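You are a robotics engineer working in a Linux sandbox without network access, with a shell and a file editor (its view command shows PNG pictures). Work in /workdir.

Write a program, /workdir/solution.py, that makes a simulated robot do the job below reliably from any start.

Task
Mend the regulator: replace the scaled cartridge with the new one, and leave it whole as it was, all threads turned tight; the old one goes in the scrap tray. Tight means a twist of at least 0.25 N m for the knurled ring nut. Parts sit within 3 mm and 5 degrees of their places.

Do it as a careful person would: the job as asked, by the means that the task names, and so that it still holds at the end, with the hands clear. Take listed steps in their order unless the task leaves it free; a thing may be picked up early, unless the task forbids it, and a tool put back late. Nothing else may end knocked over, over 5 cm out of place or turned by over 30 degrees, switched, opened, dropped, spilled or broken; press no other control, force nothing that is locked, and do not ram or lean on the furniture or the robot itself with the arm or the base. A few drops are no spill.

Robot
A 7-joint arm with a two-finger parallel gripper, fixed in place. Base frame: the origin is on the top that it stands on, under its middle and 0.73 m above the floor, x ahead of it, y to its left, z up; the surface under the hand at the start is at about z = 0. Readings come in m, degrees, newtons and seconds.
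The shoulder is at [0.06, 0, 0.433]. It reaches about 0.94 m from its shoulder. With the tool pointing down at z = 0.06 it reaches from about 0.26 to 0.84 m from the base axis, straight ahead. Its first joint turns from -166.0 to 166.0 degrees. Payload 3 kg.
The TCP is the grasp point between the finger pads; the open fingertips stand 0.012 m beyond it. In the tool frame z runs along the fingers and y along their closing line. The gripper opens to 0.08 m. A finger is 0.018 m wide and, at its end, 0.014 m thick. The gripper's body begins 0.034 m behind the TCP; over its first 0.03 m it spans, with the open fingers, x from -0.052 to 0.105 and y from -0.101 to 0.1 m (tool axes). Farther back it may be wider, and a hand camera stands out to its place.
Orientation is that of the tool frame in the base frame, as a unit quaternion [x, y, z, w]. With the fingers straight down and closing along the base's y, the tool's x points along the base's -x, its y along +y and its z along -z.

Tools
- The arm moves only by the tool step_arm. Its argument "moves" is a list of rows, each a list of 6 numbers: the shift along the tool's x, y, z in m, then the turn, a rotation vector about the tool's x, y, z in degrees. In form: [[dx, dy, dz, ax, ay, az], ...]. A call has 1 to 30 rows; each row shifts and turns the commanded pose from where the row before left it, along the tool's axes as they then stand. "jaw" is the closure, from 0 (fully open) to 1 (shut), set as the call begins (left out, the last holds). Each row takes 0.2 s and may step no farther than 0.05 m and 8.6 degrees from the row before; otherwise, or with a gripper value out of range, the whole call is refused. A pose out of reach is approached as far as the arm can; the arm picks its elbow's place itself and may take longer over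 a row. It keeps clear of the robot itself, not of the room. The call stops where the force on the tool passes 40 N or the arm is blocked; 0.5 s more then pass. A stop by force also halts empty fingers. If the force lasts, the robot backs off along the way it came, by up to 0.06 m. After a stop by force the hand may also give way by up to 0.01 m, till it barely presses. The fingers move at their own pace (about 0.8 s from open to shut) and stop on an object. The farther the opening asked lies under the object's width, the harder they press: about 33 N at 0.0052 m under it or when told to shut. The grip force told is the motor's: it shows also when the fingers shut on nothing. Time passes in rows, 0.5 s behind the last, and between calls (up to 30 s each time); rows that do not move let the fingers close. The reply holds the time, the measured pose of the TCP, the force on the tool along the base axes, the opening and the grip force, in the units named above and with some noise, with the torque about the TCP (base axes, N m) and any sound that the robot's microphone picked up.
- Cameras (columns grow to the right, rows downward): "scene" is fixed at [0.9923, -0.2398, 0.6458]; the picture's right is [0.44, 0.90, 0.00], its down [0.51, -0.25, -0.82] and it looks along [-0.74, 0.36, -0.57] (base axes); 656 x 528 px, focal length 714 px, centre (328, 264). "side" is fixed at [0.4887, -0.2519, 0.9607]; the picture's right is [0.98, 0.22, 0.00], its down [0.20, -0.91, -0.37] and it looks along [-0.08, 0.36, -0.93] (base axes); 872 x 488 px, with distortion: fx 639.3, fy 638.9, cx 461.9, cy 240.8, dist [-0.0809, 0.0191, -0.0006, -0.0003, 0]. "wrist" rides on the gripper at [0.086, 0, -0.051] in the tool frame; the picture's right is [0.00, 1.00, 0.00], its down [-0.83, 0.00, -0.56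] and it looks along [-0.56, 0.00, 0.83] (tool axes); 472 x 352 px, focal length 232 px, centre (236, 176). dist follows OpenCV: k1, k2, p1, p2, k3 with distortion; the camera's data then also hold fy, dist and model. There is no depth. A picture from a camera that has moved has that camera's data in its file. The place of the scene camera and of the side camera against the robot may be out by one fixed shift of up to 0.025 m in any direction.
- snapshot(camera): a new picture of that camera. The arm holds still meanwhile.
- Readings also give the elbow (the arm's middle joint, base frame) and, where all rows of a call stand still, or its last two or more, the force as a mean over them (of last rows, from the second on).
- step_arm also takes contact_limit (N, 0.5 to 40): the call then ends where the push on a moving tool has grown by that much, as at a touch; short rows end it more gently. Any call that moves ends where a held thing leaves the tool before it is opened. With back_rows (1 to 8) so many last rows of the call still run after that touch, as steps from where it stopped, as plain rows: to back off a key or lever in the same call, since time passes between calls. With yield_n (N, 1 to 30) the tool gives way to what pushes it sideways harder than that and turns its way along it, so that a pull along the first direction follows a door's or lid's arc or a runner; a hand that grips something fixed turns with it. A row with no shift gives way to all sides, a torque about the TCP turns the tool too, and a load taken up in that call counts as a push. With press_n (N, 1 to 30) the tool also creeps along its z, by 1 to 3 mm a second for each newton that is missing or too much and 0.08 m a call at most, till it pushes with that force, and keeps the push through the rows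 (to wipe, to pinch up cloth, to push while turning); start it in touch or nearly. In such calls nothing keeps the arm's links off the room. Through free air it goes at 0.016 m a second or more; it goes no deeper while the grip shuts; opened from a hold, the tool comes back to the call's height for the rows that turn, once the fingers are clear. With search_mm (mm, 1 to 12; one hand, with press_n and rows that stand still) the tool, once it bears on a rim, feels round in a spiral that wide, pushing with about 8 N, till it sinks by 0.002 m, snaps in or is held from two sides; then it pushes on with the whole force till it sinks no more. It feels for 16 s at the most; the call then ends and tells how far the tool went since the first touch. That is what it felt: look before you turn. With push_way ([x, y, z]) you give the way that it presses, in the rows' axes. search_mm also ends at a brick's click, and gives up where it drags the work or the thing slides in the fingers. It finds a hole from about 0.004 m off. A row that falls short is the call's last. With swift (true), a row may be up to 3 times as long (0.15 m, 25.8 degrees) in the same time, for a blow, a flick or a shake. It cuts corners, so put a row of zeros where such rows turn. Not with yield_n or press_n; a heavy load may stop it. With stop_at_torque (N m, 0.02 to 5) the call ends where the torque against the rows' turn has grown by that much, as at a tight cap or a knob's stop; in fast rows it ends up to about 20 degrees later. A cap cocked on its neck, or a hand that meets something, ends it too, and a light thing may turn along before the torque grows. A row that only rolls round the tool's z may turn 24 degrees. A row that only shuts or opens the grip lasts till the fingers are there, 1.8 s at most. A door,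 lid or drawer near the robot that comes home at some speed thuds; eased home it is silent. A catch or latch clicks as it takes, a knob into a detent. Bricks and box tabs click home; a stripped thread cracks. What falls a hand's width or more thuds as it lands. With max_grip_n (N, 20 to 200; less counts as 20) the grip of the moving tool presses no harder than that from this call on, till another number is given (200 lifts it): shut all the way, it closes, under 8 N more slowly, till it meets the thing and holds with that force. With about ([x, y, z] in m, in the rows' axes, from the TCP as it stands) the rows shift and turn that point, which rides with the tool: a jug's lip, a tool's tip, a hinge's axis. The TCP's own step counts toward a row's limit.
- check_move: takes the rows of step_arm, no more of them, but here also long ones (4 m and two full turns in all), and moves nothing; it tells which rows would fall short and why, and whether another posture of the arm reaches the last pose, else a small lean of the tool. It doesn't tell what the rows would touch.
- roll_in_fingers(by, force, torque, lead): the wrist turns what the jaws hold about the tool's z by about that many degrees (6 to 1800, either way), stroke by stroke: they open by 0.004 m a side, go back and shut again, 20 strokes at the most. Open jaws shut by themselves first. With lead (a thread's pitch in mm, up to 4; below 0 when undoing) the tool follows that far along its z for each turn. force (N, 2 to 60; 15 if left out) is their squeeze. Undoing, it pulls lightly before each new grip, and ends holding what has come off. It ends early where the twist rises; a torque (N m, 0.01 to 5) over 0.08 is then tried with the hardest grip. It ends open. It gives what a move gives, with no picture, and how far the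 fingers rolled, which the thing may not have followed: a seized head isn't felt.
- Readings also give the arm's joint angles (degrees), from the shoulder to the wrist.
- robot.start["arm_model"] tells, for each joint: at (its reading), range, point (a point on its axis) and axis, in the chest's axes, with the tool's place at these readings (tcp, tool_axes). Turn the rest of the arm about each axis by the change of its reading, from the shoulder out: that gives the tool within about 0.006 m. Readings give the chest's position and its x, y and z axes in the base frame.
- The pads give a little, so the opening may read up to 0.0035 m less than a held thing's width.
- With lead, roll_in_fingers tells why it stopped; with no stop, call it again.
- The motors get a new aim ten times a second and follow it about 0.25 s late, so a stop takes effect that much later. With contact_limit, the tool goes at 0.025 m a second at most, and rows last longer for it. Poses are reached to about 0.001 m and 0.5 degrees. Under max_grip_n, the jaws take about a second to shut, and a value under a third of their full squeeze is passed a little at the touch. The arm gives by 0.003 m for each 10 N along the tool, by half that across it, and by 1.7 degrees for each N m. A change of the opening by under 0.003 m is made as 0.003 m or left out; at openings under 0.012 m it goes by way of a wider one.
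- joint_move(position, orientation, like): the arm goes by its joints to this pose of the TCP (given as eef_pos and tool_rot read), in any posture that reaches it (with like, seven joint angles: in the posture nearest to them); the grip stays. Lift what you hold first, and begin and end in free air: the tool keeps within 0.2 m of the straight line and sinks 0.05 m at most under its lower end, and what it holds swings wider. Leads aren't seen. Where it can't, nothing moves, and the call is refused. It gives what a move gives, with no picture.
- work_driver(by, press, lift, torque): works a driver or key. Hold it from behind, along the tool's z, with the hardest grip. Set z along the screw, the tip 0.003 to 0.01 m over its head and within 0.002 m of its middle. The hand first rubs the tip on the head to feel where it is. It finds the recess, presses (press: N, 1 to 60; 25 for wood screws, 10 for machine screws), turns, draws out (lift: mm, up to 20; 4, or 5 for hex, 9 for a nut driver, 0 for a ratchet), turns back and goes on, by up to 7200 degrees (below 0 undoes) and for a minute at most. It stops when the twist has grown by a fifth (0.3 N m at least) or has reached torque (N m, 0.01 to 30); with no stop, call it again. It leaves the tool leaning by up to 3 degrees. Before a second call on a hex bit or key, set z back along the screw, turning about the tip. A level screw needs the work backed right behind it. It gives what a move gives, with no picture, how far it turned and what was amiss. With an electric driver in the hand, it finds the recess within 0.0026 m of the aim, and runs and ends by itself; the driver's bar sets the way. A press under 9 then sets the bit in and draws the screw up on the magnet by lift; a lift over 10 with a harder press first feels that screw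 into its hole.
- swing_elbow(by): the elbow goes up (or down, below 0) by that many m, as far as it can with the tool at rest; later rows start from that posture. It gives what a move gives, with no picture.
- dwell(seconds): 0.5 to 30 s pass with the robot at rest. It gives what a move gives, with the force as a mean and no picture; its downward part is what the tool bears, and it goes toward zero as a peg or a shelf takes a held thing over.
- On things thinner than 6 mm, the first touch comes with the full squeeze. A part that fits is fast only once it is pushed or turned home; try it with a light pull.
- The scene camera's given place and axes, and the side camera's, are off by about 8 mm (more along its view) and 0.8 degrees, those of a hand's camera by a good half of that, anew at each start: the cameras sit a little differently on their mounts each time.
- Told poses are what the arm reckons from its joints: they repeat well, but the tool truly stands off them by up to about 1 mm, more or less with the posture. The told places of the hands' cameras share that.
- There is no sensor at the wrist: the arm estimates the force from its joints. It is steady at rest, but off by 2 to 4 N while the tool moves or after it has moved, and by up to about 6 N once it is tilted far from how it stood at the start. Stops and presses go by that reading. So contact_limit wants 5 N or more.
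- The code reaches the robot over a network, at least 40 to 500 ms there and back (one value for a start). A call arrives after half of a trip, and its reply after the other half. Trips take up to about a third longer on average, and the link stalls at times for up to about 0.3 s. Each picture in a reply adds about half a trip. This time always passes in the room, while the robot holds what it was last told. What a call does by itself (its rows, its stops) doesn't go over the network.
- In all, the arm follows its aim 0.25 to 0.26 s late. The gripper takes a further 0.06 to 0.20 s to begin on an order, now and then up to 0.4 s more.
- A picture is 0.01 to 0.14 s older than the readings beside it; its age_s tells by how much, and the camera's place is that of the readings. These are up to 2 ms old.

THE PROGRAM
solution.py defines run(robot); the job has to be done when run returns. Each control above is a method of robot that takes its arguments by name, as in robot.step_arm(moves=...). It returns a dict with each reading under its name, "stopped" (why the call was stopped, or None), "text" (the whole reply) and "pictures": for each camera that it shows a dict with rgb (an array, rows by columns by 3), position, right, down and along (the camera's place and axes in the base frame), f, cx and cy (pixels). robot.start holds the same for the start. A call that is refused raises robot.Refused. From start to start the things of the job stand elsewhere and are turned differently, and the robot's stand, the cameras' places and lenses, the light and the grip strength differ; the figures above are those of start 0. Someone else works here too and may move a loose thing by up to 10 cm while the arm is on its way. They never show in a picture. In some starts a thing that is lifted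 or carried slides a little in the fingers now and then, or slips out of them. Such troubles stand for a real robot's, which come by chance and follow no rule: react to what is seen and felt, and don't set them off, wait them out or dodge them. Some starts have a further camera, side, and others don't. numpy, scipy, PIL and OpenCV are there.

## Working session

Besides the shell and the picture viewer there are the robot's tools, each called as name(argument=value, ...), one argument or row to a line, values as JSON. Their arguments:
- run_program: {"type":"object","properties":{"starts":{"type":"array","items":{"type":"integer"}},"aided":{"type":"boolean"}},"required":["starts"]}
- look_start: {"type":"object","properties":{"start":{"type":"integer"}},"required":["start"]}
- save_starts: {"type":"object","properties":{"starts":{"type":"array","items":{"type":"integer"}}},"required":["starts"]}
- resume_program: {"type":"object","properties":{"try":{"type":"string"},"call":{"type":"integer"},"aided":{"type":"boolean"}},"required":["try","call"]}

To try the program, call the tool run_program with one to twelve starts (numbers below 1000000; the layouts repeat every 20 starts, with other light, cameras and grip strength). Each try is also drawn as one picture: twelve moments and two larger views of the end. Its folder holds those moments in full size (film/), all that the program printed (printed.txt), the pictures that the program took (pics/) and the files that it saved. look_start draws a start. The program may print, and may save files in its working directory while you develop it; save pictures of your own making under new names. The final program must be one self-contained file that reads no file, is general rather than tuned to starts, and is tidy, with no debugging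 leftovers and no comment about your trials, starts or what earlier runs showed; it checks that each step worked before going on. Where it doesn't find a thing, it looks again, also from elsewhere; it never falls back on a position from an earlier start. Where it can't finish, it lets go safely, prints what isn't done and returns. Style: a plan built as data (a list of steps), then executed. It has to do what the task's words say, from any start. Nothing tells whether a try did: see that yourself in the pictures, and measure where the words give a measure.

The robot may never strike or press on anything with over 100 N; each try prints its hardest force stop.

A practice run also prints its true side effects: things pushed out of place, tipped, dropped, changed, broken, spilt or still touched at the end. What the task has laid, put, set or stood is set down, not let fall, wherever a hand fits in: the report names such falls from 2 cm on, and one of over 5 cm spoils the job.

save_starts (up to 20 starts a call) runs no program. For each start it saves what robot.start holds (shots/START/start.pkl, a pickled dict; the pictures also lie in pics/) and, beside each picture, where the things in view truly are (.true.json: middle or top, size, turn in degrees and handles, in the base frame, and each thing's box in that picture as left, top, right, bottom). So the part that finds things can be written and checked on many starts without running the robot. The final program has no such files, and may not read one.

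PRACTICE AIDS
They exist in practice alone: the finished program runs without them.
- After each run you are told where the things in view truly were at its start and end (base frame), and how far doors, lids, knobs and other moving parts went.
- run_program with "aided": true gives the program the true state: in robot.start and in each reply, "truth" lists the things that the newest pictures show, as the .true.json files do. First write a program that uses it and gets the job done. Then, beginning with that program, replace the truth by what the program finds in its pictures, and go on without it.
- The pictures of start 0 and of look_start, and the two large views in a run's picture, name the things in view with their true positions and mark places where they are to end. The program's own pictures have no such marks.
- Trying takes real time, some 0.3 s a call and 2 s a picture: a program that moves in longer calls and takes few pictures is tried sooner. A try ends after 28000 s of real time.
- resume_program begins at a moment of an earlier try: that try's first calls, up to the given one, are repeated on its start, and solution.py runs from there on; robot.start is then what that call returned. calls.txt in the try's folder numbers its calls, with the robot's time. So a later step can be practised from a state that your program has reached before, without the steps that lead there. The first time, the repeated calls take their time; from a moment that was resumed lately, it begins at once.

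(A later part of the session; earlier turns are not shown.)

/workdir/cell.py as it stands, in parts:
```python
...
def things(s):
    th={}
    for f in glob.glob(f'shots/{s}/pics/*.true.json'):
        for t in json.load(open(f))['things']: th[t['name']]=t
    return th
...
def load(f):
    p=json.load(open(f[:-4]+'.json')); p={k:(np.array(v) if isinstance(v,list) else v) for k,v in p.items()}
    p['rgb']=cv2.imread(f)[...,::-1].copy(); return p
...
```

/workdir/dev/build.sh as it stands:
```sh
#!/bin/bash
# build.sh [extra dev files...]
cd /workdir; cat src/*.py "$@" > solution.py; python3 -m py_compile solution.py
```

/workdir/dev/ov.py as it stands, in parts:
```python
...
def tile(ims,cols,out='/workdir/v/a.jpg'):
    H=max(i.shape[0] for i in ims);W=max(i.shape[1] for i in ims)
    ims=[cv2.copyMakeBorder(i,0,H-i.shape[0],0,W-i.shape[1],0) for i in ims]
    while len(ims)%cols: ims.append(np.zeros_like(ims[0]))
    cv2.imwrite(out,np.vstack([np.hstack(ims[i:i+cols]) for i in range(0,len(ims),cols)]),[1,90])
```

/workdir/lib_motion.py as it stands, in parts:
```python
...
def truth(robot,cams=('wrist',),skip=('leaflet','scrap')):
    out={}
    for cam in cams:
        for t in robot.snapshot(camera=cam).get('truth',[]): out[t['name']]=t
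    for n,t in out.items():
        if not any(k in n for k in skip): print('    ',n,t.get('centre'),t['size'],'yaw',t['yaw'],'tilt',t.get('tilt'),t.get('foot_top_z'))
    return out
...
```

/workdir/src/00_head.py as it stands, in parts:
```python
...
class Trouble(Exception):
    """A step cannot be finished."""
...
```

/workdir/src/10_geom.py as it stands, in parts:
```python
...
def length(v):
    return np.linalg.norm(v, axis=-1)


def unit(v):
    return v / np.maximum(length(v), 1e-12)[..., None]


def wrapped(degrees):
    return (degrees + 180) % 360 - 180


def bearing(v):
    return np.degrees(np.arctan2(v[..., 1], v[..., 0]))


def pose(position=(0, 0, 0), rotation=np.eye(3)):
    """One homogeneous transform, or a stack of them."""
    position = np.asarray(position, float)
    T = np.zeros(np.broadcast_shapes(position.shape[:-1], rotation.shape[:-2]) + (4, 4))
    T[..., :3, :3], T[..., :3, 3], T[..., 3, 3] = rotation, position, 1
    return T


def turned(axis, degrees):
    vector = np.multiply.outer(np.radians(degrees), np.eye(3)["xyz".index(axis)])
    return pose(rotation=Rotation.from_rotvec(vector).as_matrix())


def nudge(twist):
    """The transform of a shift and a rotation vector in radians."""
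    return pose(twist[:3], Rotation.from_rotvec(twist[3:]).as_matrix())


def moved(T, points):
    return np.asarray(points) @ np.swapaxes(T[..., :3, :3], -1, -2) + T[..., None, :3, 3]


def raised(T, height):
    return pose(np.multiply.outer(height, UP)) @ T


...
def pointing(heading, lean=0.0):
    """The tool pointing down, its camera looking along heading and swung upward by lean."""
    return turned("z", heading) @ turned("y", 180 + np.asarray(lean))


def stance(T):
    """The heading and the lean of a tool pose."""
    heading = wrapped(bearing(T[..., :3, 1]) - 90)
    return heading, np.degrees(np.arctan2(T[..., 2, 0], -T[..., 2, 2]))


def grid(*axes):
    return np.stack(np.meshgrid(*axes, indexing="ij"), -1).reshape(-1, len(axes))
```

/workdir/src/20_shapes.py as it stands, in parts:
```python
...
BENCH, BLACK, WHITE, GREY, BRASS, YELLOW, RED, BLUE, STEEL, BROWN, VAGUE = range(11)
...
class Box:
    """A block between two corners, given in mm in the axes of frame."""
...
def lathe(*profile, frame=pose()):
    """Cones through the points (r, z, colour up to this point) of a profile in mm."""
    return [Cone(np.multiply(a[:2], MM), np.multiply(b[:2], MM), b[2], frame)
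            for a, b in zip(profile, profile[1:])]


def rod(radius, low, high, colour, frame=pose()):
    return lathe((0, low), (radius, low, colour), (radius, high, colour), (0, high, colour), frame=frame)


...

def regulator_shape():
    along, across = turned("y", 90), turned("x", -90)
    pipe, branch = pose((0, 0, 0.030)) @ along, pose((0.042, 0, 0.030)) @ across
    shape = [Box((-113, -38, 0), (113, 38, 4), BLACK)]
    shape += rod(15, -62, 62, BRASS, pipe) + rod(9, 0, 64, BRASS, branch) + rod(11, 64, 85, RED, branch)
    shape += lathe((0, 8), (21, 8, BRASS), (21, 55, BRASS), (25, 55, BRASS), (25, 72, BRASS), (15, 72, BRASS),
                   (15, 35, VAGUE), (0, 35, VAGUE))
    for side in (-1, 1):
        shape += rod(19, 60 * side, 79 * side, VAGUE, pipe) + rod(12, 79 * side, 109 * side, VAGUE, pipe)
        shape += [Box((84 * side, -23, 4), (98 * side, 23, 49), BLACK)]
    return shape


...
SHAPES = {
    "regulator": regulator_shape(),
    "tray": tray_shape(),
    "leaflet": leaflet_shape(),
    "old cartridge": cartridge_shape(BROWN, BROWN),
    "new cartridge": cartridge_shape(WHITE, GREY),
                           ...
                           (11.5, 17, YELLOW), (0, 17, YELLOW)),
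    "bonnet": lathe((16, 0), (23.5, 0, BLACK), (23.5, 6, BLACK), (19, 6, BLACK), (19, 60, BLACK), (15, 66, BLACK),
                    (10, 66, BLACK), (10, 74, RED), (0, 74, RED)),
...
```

View /workdir/v/a.jpg

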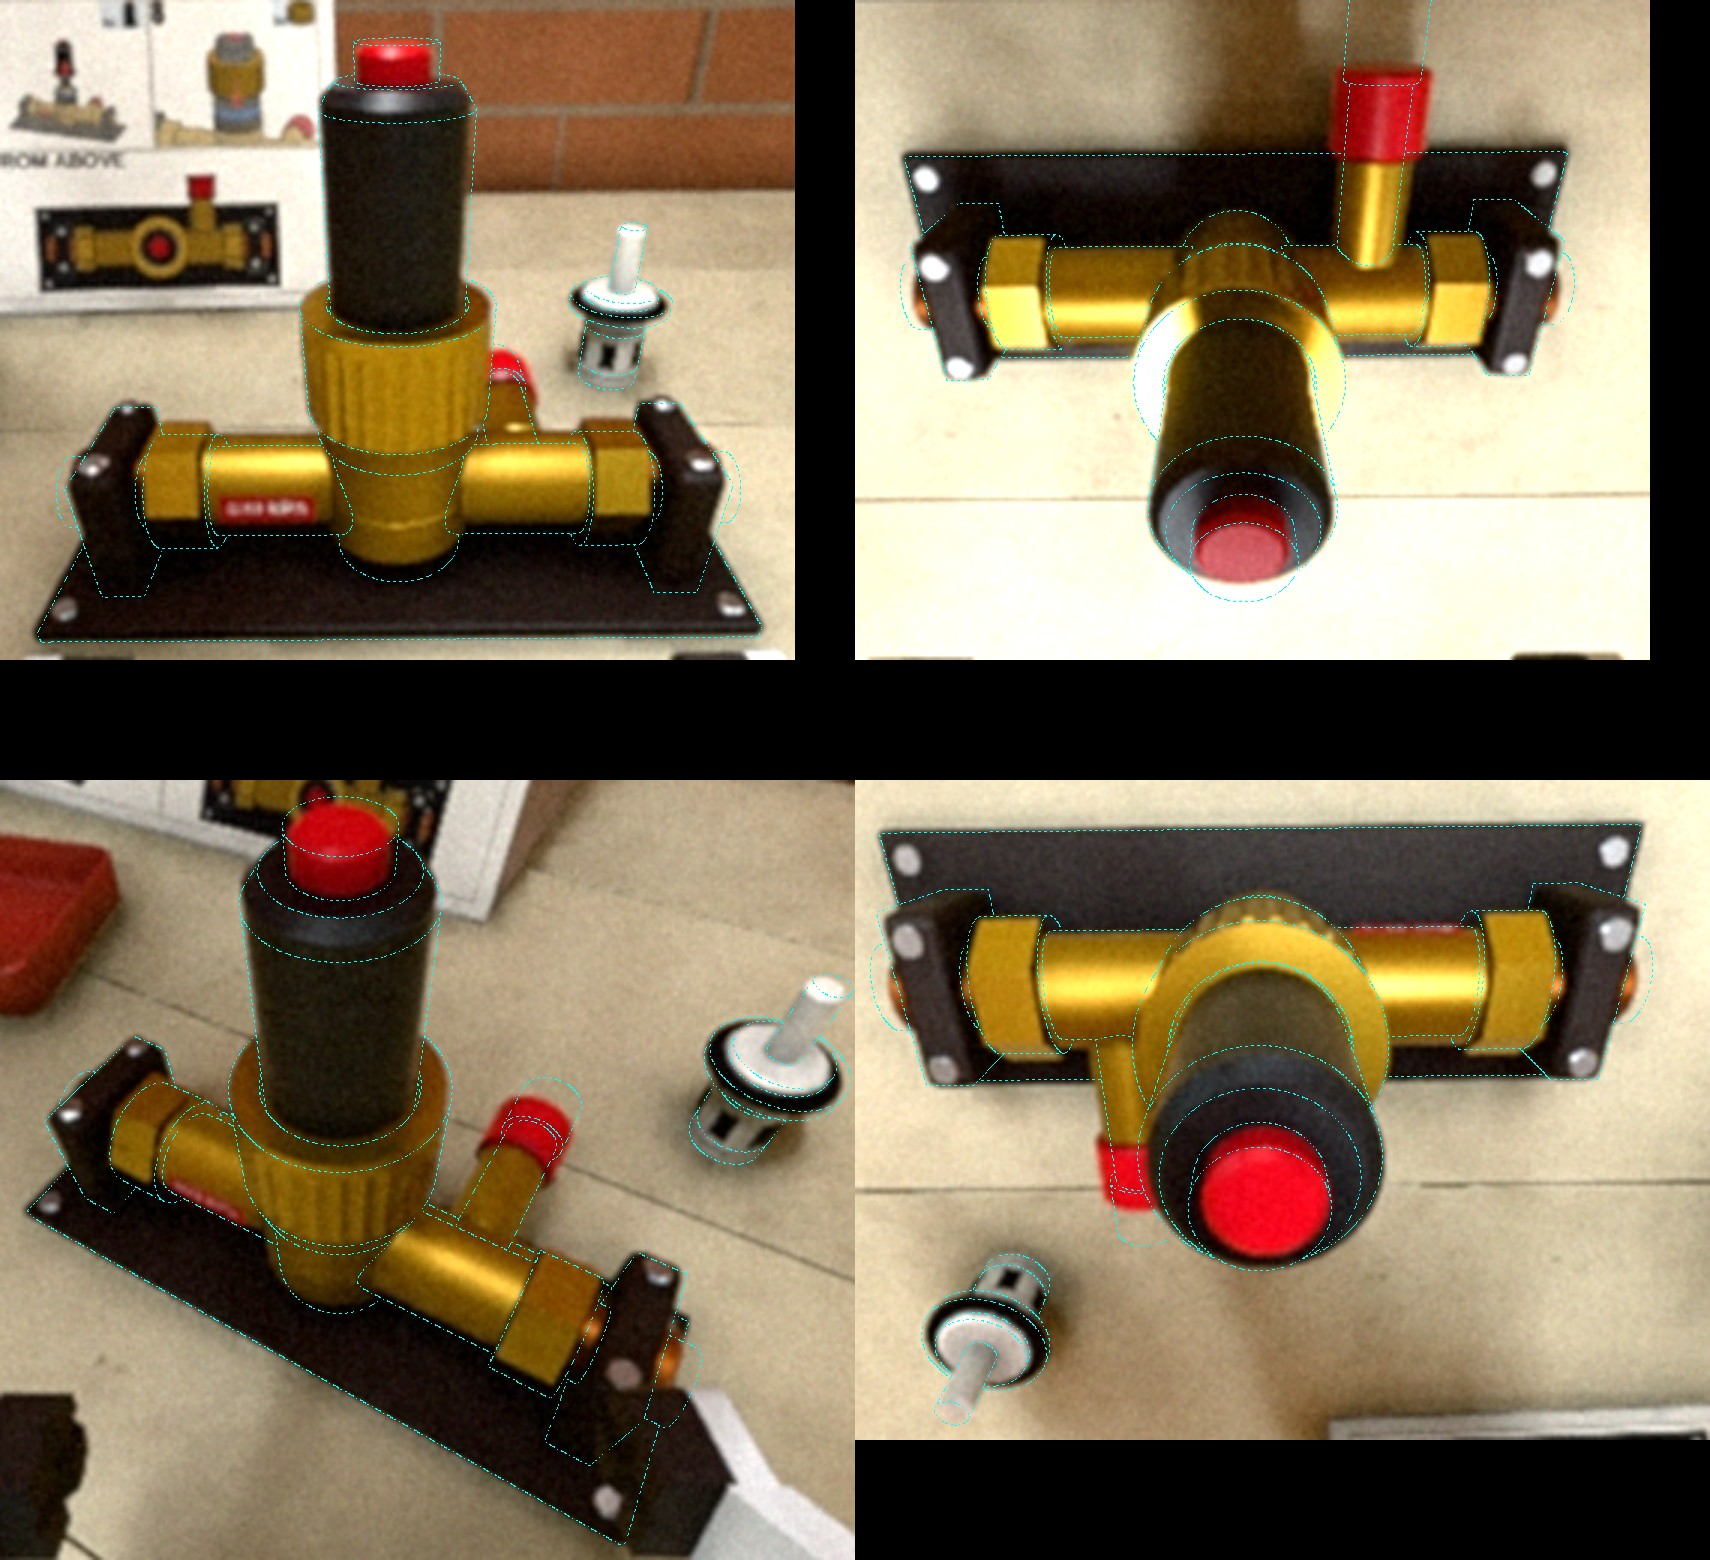

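```bash
cd /workdir && python3 - <<'EOF'
import re
s=open('src/20_shapes.py').read()
s=s.replace("rod(9, 0, 64, BRASS, branch) + rod(11, 64, 85, RED, branch)","rod(9.5, 0, 46, BRASS, branch) + rod(12, 46, 66, RED, branch)")
s=s.replace("rod(12, 79 * side, 109 * side, VAGUE, pipe)","rod(11, 79 * side, 103 * side, VAGUE, pipe)")
s=s.replace("lathe((0, 8), (21, 8, BRASS)","lathe((0, 12), (21, 12, BRASS)")
i=s.index('    "bonnet": lathe'); 
s=s[:i]+'''    "bonnet": bonnet_shape(-23),
}


'''
s=s.replace('''def regulator_shape():''','''def bonnet_shape(nut):
    """The bonnet with the ring nut round it, the nut's foot so many mm over its own."""
    return (lathe((16, 0), (23.5, 0, BLACK), (23.5, 6, BLACK), (19, 6, BLACK), (19, 60, BLACK), (15, 66, BLACK),
                  (9, 66, BLACK), (9, 73, RED), (0, 73, RED))
            + lathe((25, 0), (27.5, 0, BRASS), (27.5, 33, BRASS), (20, 33, BRASS), (20, 29, BRASS),
                    frame=pose(nut * MM * UP)))


def regulator_shape():''')
open('src/20_shapes.py','w').write(s)
EOF
cat > src/30_arm.py <<'EOF'
# ---------------------------------------------------------------- the arm

FULL_OPENING = 0.08
STILL = [0.0] * 6


class Kinematics:
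    """The arm's chain, solved for many poses at once."""

    def __init__(self, start):
        model, chest = start["arm_model"], np.array(start["chest position"])
        self.home = np.radians(model["at"])
        self.low, self.high = np.radians(model["range"]).T
        self.points = np.array(model["point"]) + chest
        self.axes = unit(np.array(model["axis"], float))
        self.tool = pose(np.array(model["tcp"]) + chest,
                         Rotation.from_matrix(np.array(model["tool_axes"]).T).as_matrix())
        self.pivot = self.points[1] * (1, 1, 0)

    def forward(self, q):
        """Tool poses, and each joint's point and axis, for rows of joint angles."""
        T = np.tile(np.eye(4), (len(q), 1, 1))
        points, axes = [], []
        for j, (point, axis) in enumerate(zip(self.points, self.axes)):
            points.append(T[:, :3, :3] @ point + T[:, :3, 3])
            axes.append(T[:, :3, :3] @ axis)
            R = Rotation.from_rotvec(np.outer(q[:, j] - self.home[j], axis)).as_matrix()
            T = T @ pose(point - R @ point, R)
        return T @ self.tool, np.stack(points, 1), np.stack(axes, 1)

    def roll(self, tools):
        """About what the last joint reads at these tool poses."""
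        middle = np.degrees(self.low[6] + self.high[6]) / 2
        return middle + wrapped(bearing(tools[..., :3, 3] - self.pivot) - stance(tools)[0] - middle)

    def solve(self, tools):
        """Elbow-up joint angles for tool poses, the joints' places, and the degrees left to the nearest limit."""
        q = np.tile(np.radians([0.0, 25, 0, 125, 0, 40, 0]), (len(tools), 1))
        q[:, 0] = np.radians(bearing(tools[:, :3, 3] - 0.21 * tools[:, :3, 2] - self.pivot))
        q[:, 6] = np.radians(self.roll(tools))
        free = [0, 1, 3, 4, 5, 6]
        for _ in range(20):
            T, points, axes = self.forward(q)
            turn = Rotation.from_matrix(tools[:, :3, :3] @ T[:, :3, :3].transpose(0, 2, 1))
            error = np.hstack([tools[:, :3, 3] - T[:, :3, 3], 0.3 * turn.as_rotvec()])
            J = np.concatenate([np.cross(axes, T[:, None, :3, 3] - points), 0.3 * axes], 2)[:, free]
            step = np.linalg.solve(J @ J.transpose(0, 2, 1) + 2e-4 * np.eye(6), J @ error[..., None])[..., 0]
            q[:, free] += step * np.minimum(1, 0.3 / (np.abs(step).max(1, keepdims=True) + 1e-9))
        margin = np.minimum(np.minimum(q - self.low, self.high - q).min(1), q[:, 3] - np.radians(35))
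        return np.degrees(q), points, np.where(np.abs(error).max(1) < 0.002, np.degrees(margin), -90.0)

    def sweep(self, start, goal, stride):
        """Poses that swing round the shoulder from one pose to another, rolling the way the wrist can."""
        ends = np.array([start, goal])
        spokes = ends[:, :3, 3] - self.pivot
        angle, radius, height = bearing(spokes), length(spokes[:, :2]), spokes[:, 2]
        heading = angle - self.roll(ends)
        first, last = turned("z", -heading) @ pose(rotation=ends[:, :3, :3])
        twist = Rotation.from_matrix((inverse(first) @ last)[:3, :3]).as_rotvec()
        way = length(np.array([np.radians(np.ptp(angle)) * radius.max(), np.ptp(radius), np.ptp(height)]))
        count = int(max(way / stride, np.hypot(np.ptp(heading), np.degrees(length(twist))) / 7.5)) + 1
        s = np.arange(1, count + 1) / count
        angle, radius, height, heading = (a + (b - a) * s for a, b in (angle, radius, height, heading))
        place = self.pivot + turned("z", angle)[:, :3, 0] * radius[:, None] + np.outer(height, UP)
        twisted = pose(rotation=Rotation.from_rotvec(np.outer(s, twist)).as_matrix())
        return list(pose(place) @ turned("z", heading) @ first @ twisted)


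def line(start, goal, stride):
    """Poses along the straight line from one pose to another."""
    shift = goal[:3, 3] - start[:3, 3]
    twist = Rotation.from_matrix(start[:3, :3].T @ goal[:3, :3]).as_rotvec()
    count = int(max(length(shift) / stride, np.degrees(length(twist)) / 7.5)) + 1
    return [pose(shift * s) @ start @ nudge(np.r_[0, 0, 0, twist * s]) for s in np.arange(1, count + 1) / count]


class Arm:
    """Turns poses in the base frame into the rows of step_arm."""

    def __init__(self, robot):
        self.robot = robot
        self.note(robot.start)
        self.aim = self.tool

    def note(self, reply):
        self.reply, self.opening = reply, reply["opening"]
        self.tool = pose(reply["eef_pos"], Rotation.from_quat(reply["tool_rot"]).as_matrix())
        return reply

    def row(self, goal):
        step = inverse(self.aim) @ goal
        shift = step[:3, 3].round(4)
        turn = np.degrees(Rotation.from_matrix(step[:3, :3]).as_rotvec()).round(1)
        self.aim = self.aim @ nudge(np.r_[shift, np.radians(turn)])
        return [float(x) for x in (*shift, *turn)]

    def follow(self, poses, opening=None, **options):
        """Goes through the poses. Tells why it stopped short, or None."""
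        if opening is not None:
            options["jaw"] = float(np.clip(1 - opening / FULL_OPENING, 0, 1))
        for first in range(0, len(poses), 30):
            reply = self.note(self.robot.step_arm(moves=[self.row(T) for T in poses[first:first + 30]], **options))
            stop = reply["stopped"] or ("out of reach" if "out of reach" in reply["text"] else None)
            if stop:
                self.aim = self.tool
                return stop
        return None

    def move(self, goal, stride=0.03, **options):
        return self.follow(line(self.aim, goal, stride), **options)

    def settle(self, goal):
        """Works off what is left between the goal and the measured pose."""
        for _ in range(3):
            self.aim = self.tool
            miss = inverse(self.tool) @ goal
            if length(miss[:3, 3]) < 0.3 * MM and np.abs(miss[:3, :3] - np.eye(3)).max() < 0.004:
                return None
            stop = self.move(goal)
            if stop:
                return stop
        return None

    def set_jaws(self, opening):
        self.note(self.robot.step_arm(moves=[STILL], jaw=float(np.clip(1 - opening / FULL_OPENING, 0, 1))))
        return self.opening


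EOF
cat > src/40_cell.py <<'EOF'
# ---------------------------------------------------------------- the work cell


@dataclass(frozen=True)
class Part:
    seat: float     # the height of its foot in the whole regulator
    height: float
    tips: float     # how far over its foot the fingertips end in a grip from above
    width: float    # the opening in that grip


PARTS = {
    "old cartridge": Part(0.035, 0.077, 0.051, 0.0112),
    "new cartridge": Part(0.035, 0.077, 0.051, 0.0112),
    "slip ring": Part(0.078, 0.009, 0.0015, 0.046),
    "spring seat": Part(0.082, 0.017, 0.0065, 0.029),
    "spring": Part(0.094, 0.040, 0.016, 0.025),
    "spring button": Part(0.128, 0.017, 0.003, 0.026),
    "bonnet": Part(0.087, 0.074, 0.040, 0.037),
}
STAND = [Box((-216, -115, 0), (148, 228, 100), BLACK)] + rod(95, 0, 430, WHITE, pose((0.04, 0, 0)))
CLEAR, ROOMY = 0.007, 0.025


@dataclass(eq=False)
class Thing:
    name: str
    pose: np.ndarray
    where: str = "bench"
    shape: list = field(default=None)

    def __post_init__(self):
        self.shape = self.shape or SHAPES[self.name]

    @property
    def place(self):
        return self.pose[:3, 3]

    @property
    def corners(self):
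        corners = np.vstack([solid.corners for solid in self.shape])
        return grid(*zip(corners.min(0), corners.max(0)))

    def distance(self, points):
        """From each point to this thing; for far points a lower bound."""
        local, corners = moved(inverse(self.pose), points), self.corners
        distance = length(local - np.clip(local, corners[0], corners[-1]))
        near = distance < 0.1
        distance[near] = np.min([solid.distance(local[near]) for solid in self.shape], 0)
        return distance


def hand_balls():
    """Balls (x, y, z, radius) that fill the gripper's body, its camera and the wrist."""
    body = [(0, y, z, r) for y in np.linspace(-0.083, 0.083, 9) for z, r in ((-0.053, 0.021), (-0.085, 0.026))]
    camera = [(0.086, 0, -0.053, 0.022), (0.055, 0, -0.066, 0.018), (-0.03, 0, -0.06, 0.02)]
    return np.array(body + camera + [(0, 0, -0.125, 0.048), (0, 0, -0.17, 0.055), (0, 0, -0.22, 0.06)])


def finger_balls(opening):
    return np.array([(0, side * (opening / 2 + y), z, r) for side in (-1, 1)
                     for y, z, r in ((0.007, 0.003, 0.011), (0.012, -0.012, 0.012), (0.018, -0.026, 0.013))])


class Cell:
    """Where things stand, and how much room that leaves the arm."""

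    def __init__(self, start):
        self.kinematics = Kinematics(start)
        self.things = {"stand": Thing("stand", pose(), shape=STAND)}

    def __getitem__(self, name):
        return self.things[name]

    def add(self, *arguments):
        thing = self.things[arguments[0]] = Thing(*arguments)
        return thing

    def at(self, *places):
        return [thing for thing in self.things.values() if thing.where in places]

    def stack(self):
        return [self["regulator"]] + self.at("regulator")

    def seat(self, name):
        return raised(self["regulator"].pose, PARTS[name].seat)

    def gap(self, tools, balls, ignored=(), bench=True):
        """For each tool pose, the least distance from balls that ride on the tool to the things."""
        centres = moved(tools, balls[:, :3])
        return (self.distance(centres, ignored, bench) - balls[:, 3]).min(1)

    def distance(self, points, ignored=(), bench=True):
        flat = points.reshape(-1, 3)
        distances = [thing.distance(flat) for thing in self.at("bench", "regulator", "tray") if thing not in ignored]
        return np.min(distances + [flat[:, 2]] * bench, 0).reshape(points.shape[:-1])

    def room(self, tools, opening, touched=None):
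        """The clearance at each tool pose; a joint near its limit counts like an obstacle.

        With touched, the fingers are meant to be at those things or down at the bench."""
        _, joints, margin = self.kinematics.solve(tools)
        forearm = joints[:, 5, None] + np.linspace(0, 0.8, 5)[:, None] * (joints[:, 3] - joints[:, 5])[:, None]
        gaps = [margin * 1.4 * MM, self.distance(forearm).min(1) - 0.07, self.gap(tools, hand_balls(), touched or ()),
                self.gap(tools, finger_balls(opening), touched or (), touched is None)]
        for thing in self.at("hand") if touched is None else ():
            corners = thing.corners
            radius = corners[-1, 0]
            discs = [(0.6 * radius * x, 0.6 * radius * y, z) for x, y in ((1, 0), (0, 1), (-1, 0), (0, -1))
                     for z in np.linspace(corners[0, 2] + 0.3 * radius, corners[-1, 2], 4)]
            gaps.append(self.gap(tools, np.c_[moved(thing.pose, discs), np.full(len(discs), 0.6 * radius)]))
        return np.min(gaps, 0)

    def route(self, start, goal, opening, stride):
        """The lowest clear way up, across and down between two tool poses."""
        best, best_room = None, -np.inf
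        enough = min(0.02, self.room(np.array([start, goal]), opening).min() - 2 * MM)
        ways = [self.kinematics.sweep(start, goal, stride)]
        for height in np.arange(max(start[2, 3], goal[2, 3]), 0.46, 0.02):
            up, down = (raised(T, height - T[2, 3]) for T in (start, goal))
            ways.append(line(start, up, stride) + [up] + self.kinematics.sweep(up, down, stride) + [down]
                        + line(down, goal, stride))
        for way in ways:
            fine = np.array([T for a, b in zip([start] + way, way) for T in line(a, b, 0.015)])
            room = self.room(fine, opening).min()
            if room >= enough:
                return way
            if room > best_room:
                best, best_room = way, room
        if best_room < min(enough, 2 * MM):
            raise Trouble("there is no clear way for the hand")
        return best


EOF
cat > src/60_job.py <<'EOF'
# ---------------------------------------------------------------- the job

HEADINGS = np.arange(-180, 180, 15.0)
LEANS = (0, 8, 15, 22, 30, 40)
NUT_GRIP_HEIGHT, NUT_GRIP_LEAN, NUT_GRIP_SHORT = 0.089, 60, 0.0045
NUT_WIDTH, PITCH, THREAD_TURNS = 0.0545, 0.002, 3
TIGHT = 0.5


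def tip_depth(lean):
    """How far the fingertips reach under the TCP."""
    return 0.012 * np.cos(np.radians(lean)) + 0.009 * np.abs(np.sin(np.radians(lean)))


class Job:
    def __init__(self, robot):
        self.arm = Arm(robot)
        self.cell = Cell(robot.start)
        self.eyes = Eyes(robot, self.arm, self.cell)
        self.nut_turned = 0.0

    # ---- getting about

    def travel(self, goal, opening=None):
        stride = 0.03 if self.cell.at("hand") else 0.045
        self.arm.aim = self.arm.tool
        way = self.cell.route(self.arm.tool, goal, max(opening or 0, self.arm.opening), stride)
        stop = self.arm.follow(way + [goal], opening)
        if stop:
            raise Trouble(f"the arm stopped on its way: {stop}")

    def best(self, tools, room):
        """The index of the pose to prefer: roomy first, then easy on the wrist and near at hand."""
        kinematics = self.cell.kinematics
        q = kinematics.solve(tools)[0]
        effort = np.abs(kinematics.roll(tools) - kinematics.roll(self.arm.tool)) + 2 * np.abs(q[:, 4])
        return int(np.argmax(np.minimum(room, ROOMY) - effort * 0.02 * MM))

    def view(self, point, distance, headings=HEADINGS, leans=(0, 15, 30, 45)):
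        """Brings the wrist camera to look at a point. Tells whether it could."""
        tools = pointing(*grid(headings, leans).T)
        cameras = tools @ WRIST_CAMERA
        tools = pose(point - distance * cameras[:, :3, 2] - cameras[:, :3, 3]) @ tools
        room = self.cell.room(tools, FULL_OPENING)
        choice = self.best(tools, room)
        if room[choice] < 2 * CLEAR:
            return False
        self.travel(tools[choice], FULL_OPENING)
        return True

    # ---- the survey

    def survey(self):
        self.eyes.first_look()
        middle = raised(self.cell["regulator"].pose, 0.05)[:3, 3]
        towards = bearing(middle)
        pictures = []
        for heading, lean, distance in ((0, 0, 0.42), (90, 0, 0.24), (180, 0, 0.22), (-90, 0, 0.24), (-45, 45, 0.24),
                                        (45, 45, 0.24), (0, 15, 0.22)):
            for further in (0, 0.04, 0.08):
                if self.view(middle, distance + further, towards + heading + np.array([-30, -15, 0, 15, 30]),
                             (lean, lean + 15)):
                    pictures.append(self.eyes.picture())
                    break
        self.eyes.calibrate(pictures)

    # ---- the ring nut

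    def nut_grip(self, heading):
        centre = raised(self.cell["regulator"].pose, NUT_GRIP_HEIGHT + self.nut_turned / 360 * PITCH)[:3, 3]
        return pose(centre) @ turned("z", heading) @ pose((NUT_GRIP_SHORT, 0, 0)) @ pointing(0, NUT_GRIP_LEAN)

    def nut_window(self):
        """The two headings between which the hand can swing round the nut."""
        headings = np.arange(0, 720, 5.0)
        grips = self.nut_grip(headings[:72])
        room = np.minimum(self.cell.room(grips, FULL_OPENING, self.cell.stack()),
                          self.cell.room(grips @ pose((0, 0, -0.05)), FULL_OPENING, self.cell.stack()))
        q = self.cell.kinematics.solve(grips)[0]
        room[np.abs(q - np.roll(q, 1, 0)).max(1) > 15] = 0
        room = np.tile(room, 2)
        for needed, steps in ((2 * CLEAR, 24), (2 * CLEAR, 18), (CLEAR, 18), (CLEAR, 12), (CLEAR, 6)):
            least = np.array([room[i:i + steps + 1].min() for i in range(72)])
            if least.max() >= needed:
                first = headings[np.argmax(least)]
                return first, first + 5 * steps
        raise Trouble("there is no room to swing the hand round the ring nut")

    def reach_nut(self, heading):
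        grip = self.nut_grip(heading)
        self.travel(grip @ pose((0, 0, -0.05)), FULL_OPENING)
        self.arm.settle(grip @ pose((0, 0, -0.05)))
        if self.arm.move(grip, 0.005, contact_limit=10):
            raise Trouble("something is in the way at the ring nut")
        self.arm.settle(grip)

    def leave_nut(self):
        self.arm.set_jaws(FULL_OPENING)
        self.arm.move(self.arm.aim @ pose((0, 0, -0.05)), 0.02)

    def swing(self, start, end, turning, step, **options):
        """Swings the hand round the nut, following the thread if it is turning the nut."""
        headings = np.linspace(start, end, int(np.ceil(abs(end - start) / step)) + 1)[1:]
        return self.arm.follow(list(raised(self.nut_grip(headings), turning * (headings - start) / 360 * PITCH)),
                               **options)

    def stroke(self, start, end, step, **options):
        """Takes the nut at one heading and turns it towards another. Gives the heading reached."""
        self.swing(start + wrapped(stance(self.arm.aim)[0] - start - (end - start) / 2) + (end - start) / 2, start,
                   False, 8) if abs(wrapped(stance(self.arm.aim)[0] - start)) > 1 else None
        self.arm.settle(self.nut_grip(start))
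        if abs(self.arm.set_jaws(0) - NUT_WIDTH) > 0.003:
            raise Trouble("the fingers did not close on the ring nut")
        stop = self.swing(start, end, True, step, **options)
        reached = end + wrapped(stance(self.arm.tool)[0] - end)
        self.nut_turned += reached - start
        return reached, stop

    def nut_is_free(self):
        held = self.arm.aim
        stop = self.arm.move(raised(held, 0.008), 0.002, contact_limit=7)
        self.arm.move(held, 0.004)
        return stop is None

    def unscrew(self):
        first, last = self.nut_window()
        self.reach_nut(first)
        while self.nut_turned < 360 * (THREAD_TURNS + 3):
            _, stop = self.stroke(first, last, 7.5)
            if stop:
                raise Trouble(f"the ring nut would not turn: {stop}")
            if self.nut_turned > 360 * THREAD_TURNS + 20 and self.nut_is_free():
                self.nut_turned = 360 * THREAD_TURNS
                self.cell["bonnet"].shape = bonnet_shape(-17)
                return self.leave_nut()
            self.arm.set_jaws(0.072)
        raise Trouble("the ring nut does not come free")

    def tighten(self):
        first, last = self.nut_window()
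        self.reach_nut(last)
        while self.nut_turned > -720:
            reached, stop = self.stroke(last, first, 4, stop_at_torque=TIGHT)
            self.arm.set_jaws(0.072)
            if stop and last - reached < 20:
                self.cell["bonnet"].shape = SHAPES["bonnet"]
                return self.leave_nut()
        raise Trouble("the ring nut does not get tight")

    # ---- moving the parts

    def approach_opening(self, name):
        return min(PARTS[name].width + 0.028, FULL_OPENING)

    def hover_height(self, name, where):
        """How far a part is lifted to be clear of where it stood."""
        if where != "regulator":
            return 0.05
        top = max([0.072] + [PARTS[thing.name].seat + PARTS[thing.name].height
                             for thing in self.cell.at("regulator") if thing.name != name])
        return max(top - PARTS[name].seat - SHAPES_FOOT.get(name, 0) + 0.02, 0.05)

    def rate(self, tools, name, where, touched):
        opening, height = self.approach_opening(name), self.hover_height(name, where)
        return np.min([self.cell.room(raised(tools, h), opening, touched) for h in (0, height / 2, height)], 0)

    def neighbours(self, where):
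        return self.cell.stack() if where == "regulator" else []

    def grips(self, name, lean):
        return pose(self.cell[name].place + (PARTS[name].tips + tip_depth(lean)) * UP) @ pointing(HEADINGS, lean)

    def destinations(self, name, where):
        """Poses for a part, the handiest first."""
        regulator = self.cell["regulator"].pose
        if where == "regulator":
            return [self.cell.seat(name)]
        if where == "tray":
            return [self.cell["tray"].pose @ pose((x, y, 0.004)) for x, y in
                    ((0, 0), (0.02, 0), (-0.02, 0), (0, 0.015), (0, -0.015))]
        spots = moved(regulator, grid(np.arange(-0.26, 0.27, 0.02), np.arange(-0.22, 0.21, 0.02), [0.0]))
        free = self.cell.distance(spots + 0.02 * UP, [self.cell[name]], False) > 0.07
        free &= (length(spots) > 0.4) & (length(spots) < 0.72)
        spots = spots[free]
        return list(pose(spots[np.argsort(length(spots - regulator[:3, 3]))]))

    def placing(self, name, where, hold, targets):
        """The tool pose that puts a part, held so, at the first of the targets that leaves room."""
        touched = self.neighbours(where) + [self.cell[name]]
        fallback = None
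        for target in targets[:40]:
            tools = pose(target[:3, 3]) @ turned("z", HEADINGS) @ inverse(hold)
            room = self.rate(tools, name, where, touched)
            choice = self.best(tools, room)
            if room[choice] >= 2 * CLEAR:
                return tools[choice]
            if room[choice] >= CLEAR and fallback is None:
                fallback = tools[choice]
        return fallback

    def choose_grip(self, name, where):
        thing = self.cell[name]
        targets = self.destinations(name, where)
        for lean in LEANS:
            grips = self.grips(name, lean)
            room = self.rate(grips, name, thing.where, self.neighbours(thing.where) + [thing])
            choice = self.best(grips, room)
            if room[choice] >= CLEAR and self.placing(name, where, inverse(grips[choice]) @ thing.pose,
                                                      targets) is not None:
                return grips[choice]
        raise Trouble(f"there is no room to take the {name} to the {where}")

    def take(self, name, where):
        thing = self.cell[name]
        for _ in range(4):
            grip, believed = self.choose_grip(name, where), thing.place.copy()
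            height = self.hover_height(name, thing.where)
            self.travel(raised(grip, min(height, 0.06)), self.approach_opening(name))
            self.eyes.locate(thing)
            if length(thing.place - believed) < 0.008:
                break
        grip = pose(thing.place - believed) @ grip
        self.arm.aim = self.arm.tool
        self.arm.move(raised(grip, 0.035))
        self.arm.settle(raised(grip, 0.035))
        if self.arm.move(grip, 0.005, contact_limit=8):
            raise Trouble(f"the fingers met something on the way down to the {name}")
        self.arm.settle(grip)
        before = self.arm.tool
        if abs(self.arm.set_jaws(0) - PARTS[name].width) > 0.003:
            raise Trouble(f"the fingers did not close on the {name}")
        hold = inverse(self.arm.tool) @ thing.pose
        hold[1, 3] = 0
        thing.pose, thing.where = hold, "hand"
        self.eyes.note_hold(thing)
        thing.shape = SHAPES[name]
        stop = self.arm.move(raised(self.arm.aim, height), 0.012)
        if stop:
            raise Trouble(f"lifting the {name}: {stop}")

    def put(self, name, where):
        thing = self.cell[name]
        self.eyes.check_hold(thing)
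        tool = self.placing(name, where, thing.pose, self.destinations(name, where))
        if tool is None:
            raise Trouble(f"there is no room for the {name}")
        target, height = tool @ thing.pose, self.hover_height(name, where)
        self.travel(raised(tool, height))
        self.eyes.check_hold(thing)
        tool = target @ inverse(thing.pose)
        near = height - 0.016 if where == "regulator" else 0.008 - SHAPES_FOOT.get(name, 0)
        self.arm.aim = self.arm.tool
        self.arm.move(raised(tool, near), 0.015)
        self.arm.settle(raised(tool, near))
        stop = self.arm.move(raised(tool, -0.005), 0.004, contact_limit=8)
        short = self.arm.tool[2, 3] - tool[2, 3]
        self.log("put", name, stop, round(short / MM, 1))
        if short > 0.0025:
            down = [float(x) for x in self.arm.tool[:3, :3].T @ -UP]
            self.arm.follow([self.arm.aim] * 2, press_n=9, search_mm=3, push_way=down)
            self.arm.aim = self.arm.tool
            short = self.arm.tool[2, 3] - tool[2, 3]
            self.log("search", self.arm.reply["text"][-300:], round(short / MM, 1), (self.arm.tool[:3, 3] - tool[:3, 3]) / MM)
            if short > 0.0025:
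                raise Trouble(f"the {name} does not go down to its place")
        thing.pose, thing.where = target, where
        if name == "bonnet":
            thing.shape = bonnet_shape(-17 if where == "regulator" else 0)
        self.arm.set_jaws(self.approach_opening(name))
        self.arm.aim = self.arm.tool
        self.arm.move(raised(self.arm.tool, 0.05), 0.015)
        self.eyes.locate(thing)

    def move(self, name, where):
        self.take(name, where)
        self.put(name, where)

    def withdraw(self):
        self.view(raised(self.cell["regulator"].pose, 0.08)[:3, 3], 0.3)
        self.eyes.picture()

    def log(self, *words):
        pass


SHAPES_FOOT = {"bonnet": -0.023}

EOF
cat > src/70_plan.py <<'EOF'
# ---------------------------------------------------------------- the plan

PLAN = [
    ("survey",),
    ("unscrew",),
    ("move", "bonnet", "bench"),
    ("move", "spring button", "bench"),
    ("move", "spring", "bench"),
    ("move", "spring seat", "bench"),
    ("move", "slip ring", "bench"),
    ("move", "old cartridge", "tray"),
    ("move", "new cartridge", "regulator"),
    ("move", "slip ring", "regulator"),
    ("move", "spring seat", "regulator"),
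    ("move", "spring", "regulator"),
    ("move", "spring button", "regulator"),
    ("move", "bonnet", "regulator"),
    ("tighten",),
    ("withdraw",),
]


def run(robot):
    job = Job(robot)
    for number, (action, *arguments) in enumerate(PLAN):
        try:
            getattr(job, action)(*arguments)
        except (Trouble, robot.Refused) as trouble:
            print(f"Stopped: {trouble}.")
            print("Not done:", "; ".join(" ".join(step) for step in PLAN[number:]))
            return
    print("Done: the new cartridge is fitted, the ring nut is tight and the old cartridge is in the scrap tray.")
EOF
cat > src/50_eyes.py <<'EOF'
WRIST_CAMERA = pose((0.086, 0, -0.051), np.array([[0, 1, 0], [-0.826, 0, -0.564], [-0.564, 0, 0.826]]).T)


EOF
cat > dev/truth_eyes.py <<'EOF'


TRUE = {"old cartridge": "scaled cartridge", "new cartridge": "new cartridge", "slip ring": "slip ring", "spring seat": "spring seat",
        "spring": "steel spring", "spring button": "spring button", "bonnet": "regulator bonnet"}


class Eyes:
    def __init__(self, robot, arm, cell):
        self.robot, self.arm, self.cell = robot, arm, cell
        self.truth = {t["name"]: t for t in robot.start["truth"]}
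        self.fresh = {}

    def picture(self):
        r = self.arm.note(self.robot.snapshot(camera="wrist"))
        self.fresh = {t["name"]: t for t in r["truth"]}
        self.truth.update(self.fresh)

    def first_look(self):
        t = self.truth
        b = t["regulator bonnet"]
        self.cell.add("regulator", pose(np.array(b["centre"]) * (1, 1, 0)) @ turned("z", b["yaw"]))
        for name in PARTS:
            if name != "new cartridge":
                self.cell.add(name, self.cell.seat(name), "regulator")
        self.others()

    def others(self):
        t = self.truth
        for name, key in (("new cartridge", "new cartridge"), ("leaflet", "regulator leaflet"), ("tray", "scrap")):
            if key in t:
                self.cell.add(name, pose(np.array(t[key].get("centre") or t[key]["top"]) * (1, 1, 0)) @ turned("z", t[key]["yaw"]))

    def calibrate(self, pictures):
        self.others()

    def locate(self, thing):
        self.picture()
        t = self.fresh.get(TRUE[thing.name])
        if t:
            d = np.array(t["centre"])[:2] - thing.place[:2]
            if length(d) > 0.0016 or t["tilt"] > 1:
                print("   locate", thing.name, (d / MM).round(1), t["tilt"], t["foot_top_z"])
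            if length(d) > 0.0009:
                thing.pose = pose((*d, 0)) @ thing.pose

    def note_hold(self, thing):
        self.picture()

    def check_hold(self, thing):
        self.picture()
        t = self.fresh.get(TRUE[thing.name])
        if t:
            d = np.array(t["centre"]) - moved(self.arm.tool @ thing.pose, [(0, 0, PARTS[thing.name].height / 2)])[0]
            if length(d) > 0.002 or t["tilt"] > 1:
                print("   SLID", thing.name, (d / MM).round(1), t["tilt"])
                thing.pose = inverse(self.arm.tool) @ pose(d) @ self.arm.tool @ thing.pose
EOF
cat > dev/debug.py <<'EOF'


import pickle, time, traceback
_run = run
_LOG = []


class _Spy:
    def __init__(self, robot):
        self._r = robot
        self.start, self.Refused = robot.start, robot.Refused
        self.n = 0
        self.job = None

    def __getattr__(self, name):
        f = getattr(self._r, name)

        def call(**kw):
            r = f(**kw)
            self.n += 1
            e = {k: v for k, v in r.items() if k != "pictures"}
            e.update(n=self.n, call=name, kw=kw, step=_STEP[0])
            if self.job is not None:
                e["aim"] = self.job.arm.aim.copy()
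                if name == "snapshot":
                    e["things"] = {k: (t.pose.copy(), t.where) for k, t in self.job.cell.things.items()}
            _LOG.append(e)
            if r["stopped"] and not any(k in kw for k in ("contact_limit", "stop_at_torque")):
                print("   STOP", self.n, r["stopped"][:60], r["eef_pos"], r["opening"])
                if "left" in r["stopped"]:
                    self._r.dwell(seconds=1); self.n += 1
                    for cam in ("wrist", "scene"):
                        s = self._r.snapshot(camera=cam); self.n += 1
                    print("     ", [(t["name"], t["centre"], t["tilt"]) for t in s.get("truth", []) if "centre" in t and "leaf" not in t["name"]])
            return r
        return call


_STEP = [None]
_init = Job.__init__


def _job_init(self, robot):
    _init(self, robot)
    robot.job = self


Job.__init__ = _job_init
Job.log = lambda self, *w: print("  ", self.arm.robot.n, *w)
for _name in {s[0] for s in PLAN}:
    def _wrap(f, _name=_name):
        def g(self, *a):
            _STEP[0] = (_name, *a)
            t = time.process_time()
            try:
                return f(self, *a)
            finally:
                print(_name, *a, "call", self.arm.robot.n, "t", round(self.arm.reply["time_s"]), "cpu", round(time.process_time() - t), [round(x) for x in self.arm.reply["joint angles"]])
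        return g
    setattr(Job, _name, _wrap(getattr(Job, _name)))


def run(robot):
    try:
        _run(_Spy(robot))
    except Exception:
        traceback.print_exc()
    pickle.dump(_LOG, open("log.pkl", "wb"))
EOF
dev/build.sh dev/truth_eyes.py dev/debug.py
cat > dev/fake.py <<'EOF'
# kinematic stand-in for the robot: checks planning offline
import sys,pickle,time; sys.path.insert(0,'/workdir')
import numpy as np, cell as C, solution as S
from scipy.spatial.transform import Rotation as R
class Fake:
    class Refused(Exception): pass
    def __init__(s,n):
        s.start=pickle.load(open(f'/workdir/shots/{n}/start.pkl','rb')); s.start['truth']=list(C.things(n).values())
        s.T=S.pose(s.start['eef_pos'],R.from_quat(s.start['tool_rot']).as_matrix()); s.op=.08; s.t=0; s.k=S.Kinematics(s.start); s.path=[]
    def rep(s,stop=None):
        return dict(eef_pos=s.T[:3,3],tool_rot=R.from_matrix(s.T[:3,:3]).as_quat(),opening=s.op,stopped=stop,text='',time_s=s.t,truth=[],**{'joint angles':[0]})
    def snapshot(s,camera): return s.rep()
    def step_arm(s,moves,jaw=None,**kw):
        assert len(moves)<=30
        if jaw is not None: s.op=.08*(1-jaw) if jaw<1 else (S.PARTS[S._STEP[0][1]].width if S._STEP[0][0]=='move' else .0545)
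        if 'stop_at_torque' in kw and s.spy.job.nut_turned<5: return s.rep('torque')
        for m in moves:
            assert np.linalg.norm(m[:3])<=.05 and np.linalg.norm(m[3:])<=8.6,m
            s.T=s.T@S.nudge(np.r_[m[:3],np.radians(m[3:])]); s.t+=.2; s.path.append(s.T)
        s.t+=.7
        return s.rep()
import io,contextlib
for n in map(int,sys.argv[1:]):
    f=Fake(n); f.spy=S._Spy(f); o=io.StringIO(); t=time.time()
    with contextlib.redirect_stdout(o): S._run(f.spy)
    q,_,m=f.k.solve(np.array(f.path)); j=np.abs(np.diff(q,axis=0)).max()
    print(n,'t',round(f.t),'cpu',round(time.time()-t),'margin',m.min().round(),'jump',j.round(),'j5',np.abs(q[:,4]).max().round(),'j6',q[:,5].min().round(),[l[:90] for l in o.getvalue().split('\n') if l.startswith(('Stopped','Not'))],flush=True)
EOF
python3 dev/fake.py 0 5
```

```text
0 t 464 cpu 5 margin 10.0 jump 42.0 j5 136.0 j6 -14.0 []
5 t 279 cpu 4 margin 8.0 jump 18.0 j5 132.0 j6 3.0 ['Stopped: there is no room for the spring seat.', 'Not done: move spring seat regulator; move spring regulator; move spring button regulator;']
```

```bash
cd /workdir && python3 - <<'EOF'
s=open('src/60_job.py').read()
s=s.replace("def placing(self, name, where, hold, targets):","def placing(self, name, where, hold, targets, least=CLEAR):")
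s=s.replace("if room[choice] >= CLEAR and fallback is None:","if room[choice] >= least and fallback is None:")
s=s.replace("tool = self.placing(name, where, thing.pose, self.destinations(name, where))","tool = self.placing(name, where, thing.pose, self.destinations(name, where), CLEAR / 2)")
s=s.replace("        grip = pose(thing.place - believed) @ grip\n","        grip = pose(thing.place - believed) @ grip\n        self.log('grip', name, np.round(stance(grip)), thing.place.round(3))\n")
open('src/60_job.py','w').write(s)
s=open('dev/fake.py').read()
s=s.replace("s.path.append(s.T)","s.path.append(s.T); s.steps.append(S._STEP[0])").replace("s.path=[]","s.path=[]; s.steps=[]")
s+='''    i=np.abs(np.diff(q,axis=0)).max(1).argmax()
    if j>25: print('    jump at',f.steps[i],q[i].round(),q[i+1].round(),np.round(S.stance(f.path[i])),f.path[i][:3,3].round(2))
    print('    leans',[l.split('[')[1].split(']')[0].split()[1] for l in o.getvalue().split('\\n') if ' grip ' in l])
'''
open('dev/fake.py','w').write(s)
EOF
dev/build.sh dev/truth_eyes.py dev/debug.py; python3 dev/fake.py {0..9} > /tmp/a & python3 dev/fake.py {10..19} > /tmp/b; wait; cat /tmp/a /tmp/b | sed 's/\. / /g; s/  */ /g' | tr -d "'"
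```

```text
0 t 464 cpu 5 margin 10.0 jump 42.0 j5 136.0 j6 -14.0 []
 jump at (move, slip ring, bench) [ 29 32 0 154 -0 -6 59.] [ 32 29 0 150 42 2 24.] [-30 0.] [0.38 0.18 0.06]
 leans [-0., -0., -0., -0., -0., 8., -0., -0., -0., -0., -0., -0.]
1 t 474 cpu 4 margin 12.0 jump 38.0 j5 131.0 j6 -6.0 []
 jump at (move, bonnet, bench) [ 59 11 0 152 -55 8 -97.] [ 64 9 0 153 -17 12 -129.] [-150 13.] [0.23 0.39 0.18]
 leans [-0., -0., -0., -0., -0., -0., -0., -0., -0., -0., -0., -0.]
2 t 472 cpu 4 margin 10.0 jump 16.0 j5 95.0 j6 -14.0 []
 leans [-0., -0., -0., -0., -0., -0., -0., -0., -0., -0., -0., -0.]
3 t 472 cpu 4 margin 16.0 jump 17.0 j5 75.0 j6 -4.0 []
 leans [-0., -0., -0., -0., -0., -0., -0., -0., -0., -0., -0., -0.]
4 t 469 cpu 5 margin 9.0 jump 19.0 j5 145.0 j6 -11.0 []
 leans [-0., -0., -0., -0., -0., 8., -0., -0., -0., -0., -0., -0.]
5 t 461 cpu 6 margin 5.0 jump 18.0 j5 132.0 j6 3.0 []
 leans [15., 15., 15., 15., 8., 8., 8., 8., 8., 15., 15., 15.]
6 t 493 cpu 5 margin 11.0 jump 32.0 j5 133.0 j6 -11.0 []
 jump at (move, bonnet, bench) [ 64 19 0 140 -72 11 -77.] [ 66 17 0 143 -40 12 -106.] [-148 20.] [0.23 0.45 0.17]
 leans [-0., -0., -0., -0., -0., -0., -0., -0., -0., -0., -0., -0.]
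7 t 464 cpu 4 margin 8.0 jump 16.0 j5 77.0 j6 -14.0 []
 leans [-0., -0., -0., -0., -0., -0., -0., -0., -0., -0., -0., -0.]
8 t 469 cpu 5 margin 5.0 jump 20.0 j5 150.0 j6 -9.0 []
 leans [-0., -0., -0., -0., -0., 8., -0., -0., -0., -0., -0., -0.]
9 t 464 cpu 4 margin 16.0 jump 32.0 j5 138.0 j6 -5.0 []
 jump at (move, bonnet, bench) [ 20 18 0 142 -75 11 -75.] [ 22 16 0 145 -43 11 -104.] [168 20.] [0.48 0.21 0.17]
 leans [-0., -0., -0., -0., -0., -0., -0., -0., -0., -0., -0., -0.]
10 t 472 cpu 4 margin 10.0 jump 15.0 j5 108.0 j6 -12.0 []
 leans [-0., -0., -0., -0., -0., -0., -0., -0., -0., -0., -0., -0.]
11 t 471 cpu 4 margin 9.0 jump 28.0 j5 100.0 j6 -16.0 []
 jump at (move, bonnet, bench) [ 12 13 0 147 -50 17 -75.] [ 13 12 0 148 -22 17 -101.] [135 15.] [0.49 0.11 0.18]
 leans [-0., -0., -0., -0., -0., -0., -0., -0., -0., -0., -0., -0.]
12 t 472 cpu 4 margin 10.0 jump 22.0 j5 145.0 j6 -1.0 []
 leans [-0., -0., -0., -0., -0., 8., -0., -0., -0., -0., -0., -0.]
13 t 471 cpu 5 margin 5.0 jump 16.0 j5 101.0 j6 -15.0 []
 leans [-0., -0., -0., -0., -0., -0., -0., -0., -0., -0., -0., -0.]
14 t 465 cpu 4 margin 12.0 jump 27.0 j5 71.0 j6 -7.0 []
 jump at (tighten,) [ 75 9 0 155 -21 13 -110.] [ 74 9 0 154 -46 13 -84.] [-154 6.] [0.15 0.4 0.18]
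 leans [-0., -0., -0., -0., -0., -0., -0., -0., -0., -0., -0., -0.]
15 t 460 cpu 5 margin 4.0 jump 107.0 j5 145.0 j6 -12.0 []
 jump at (move, spring seat, regulator) [-62 29 0 143 -82 1 -88.] [ -47 32 0 146 25 -6 -186.] [108 8.] [ 0.32 -0.32 0.1 ]
 leans [8., 8., 8., 8., 8., 8., 8., 8., 8., 8., 8., 8.]
16 t 462 cpu 5 margin 8.0 jump 11.0 j5 69.0 j6 13.0 []
 leans [15., 15., 15., 15., 15., 15., 15., 15., 15., 15., 15., 15.]
17 t 464 cpu 6 margin 5.0 jump 121.0 j5 133.0 j6 -17.0 []
 jump at (move, spring seat, regulator) [ 78 39 0 134 -102 3 -60.] [ 96 40 0 147 20 -14 -164.] [-120 8.] [0.06 0.41 0.04]
 leans [15., 15., 15., 8., 8., 8., 8., 8., 8., 15., 15., 15.]
18 t 484 cpu 4 margin 15.0 jump 37.0 j5 140.0 j6 -9.0 []
 jump at (move, bonnet, bench) [ 68 21 0 137 -71 8 -87.] [ 71 19 0 140 -34 10 -121.] [-135 20.] [0.2 0.49 0.17]
 leans [-0., -0., -0., -0., -0., -0., -0., -0., -0., -0., -0., -0.]
19 t 468 cpu 5 margin 13.0 jump 22.0 j5 58.0 j6 -11.0 []
 leans [-0., -0., -0., -0., -0., -0., -0., -0., -0., -0., -0., -0.]
```

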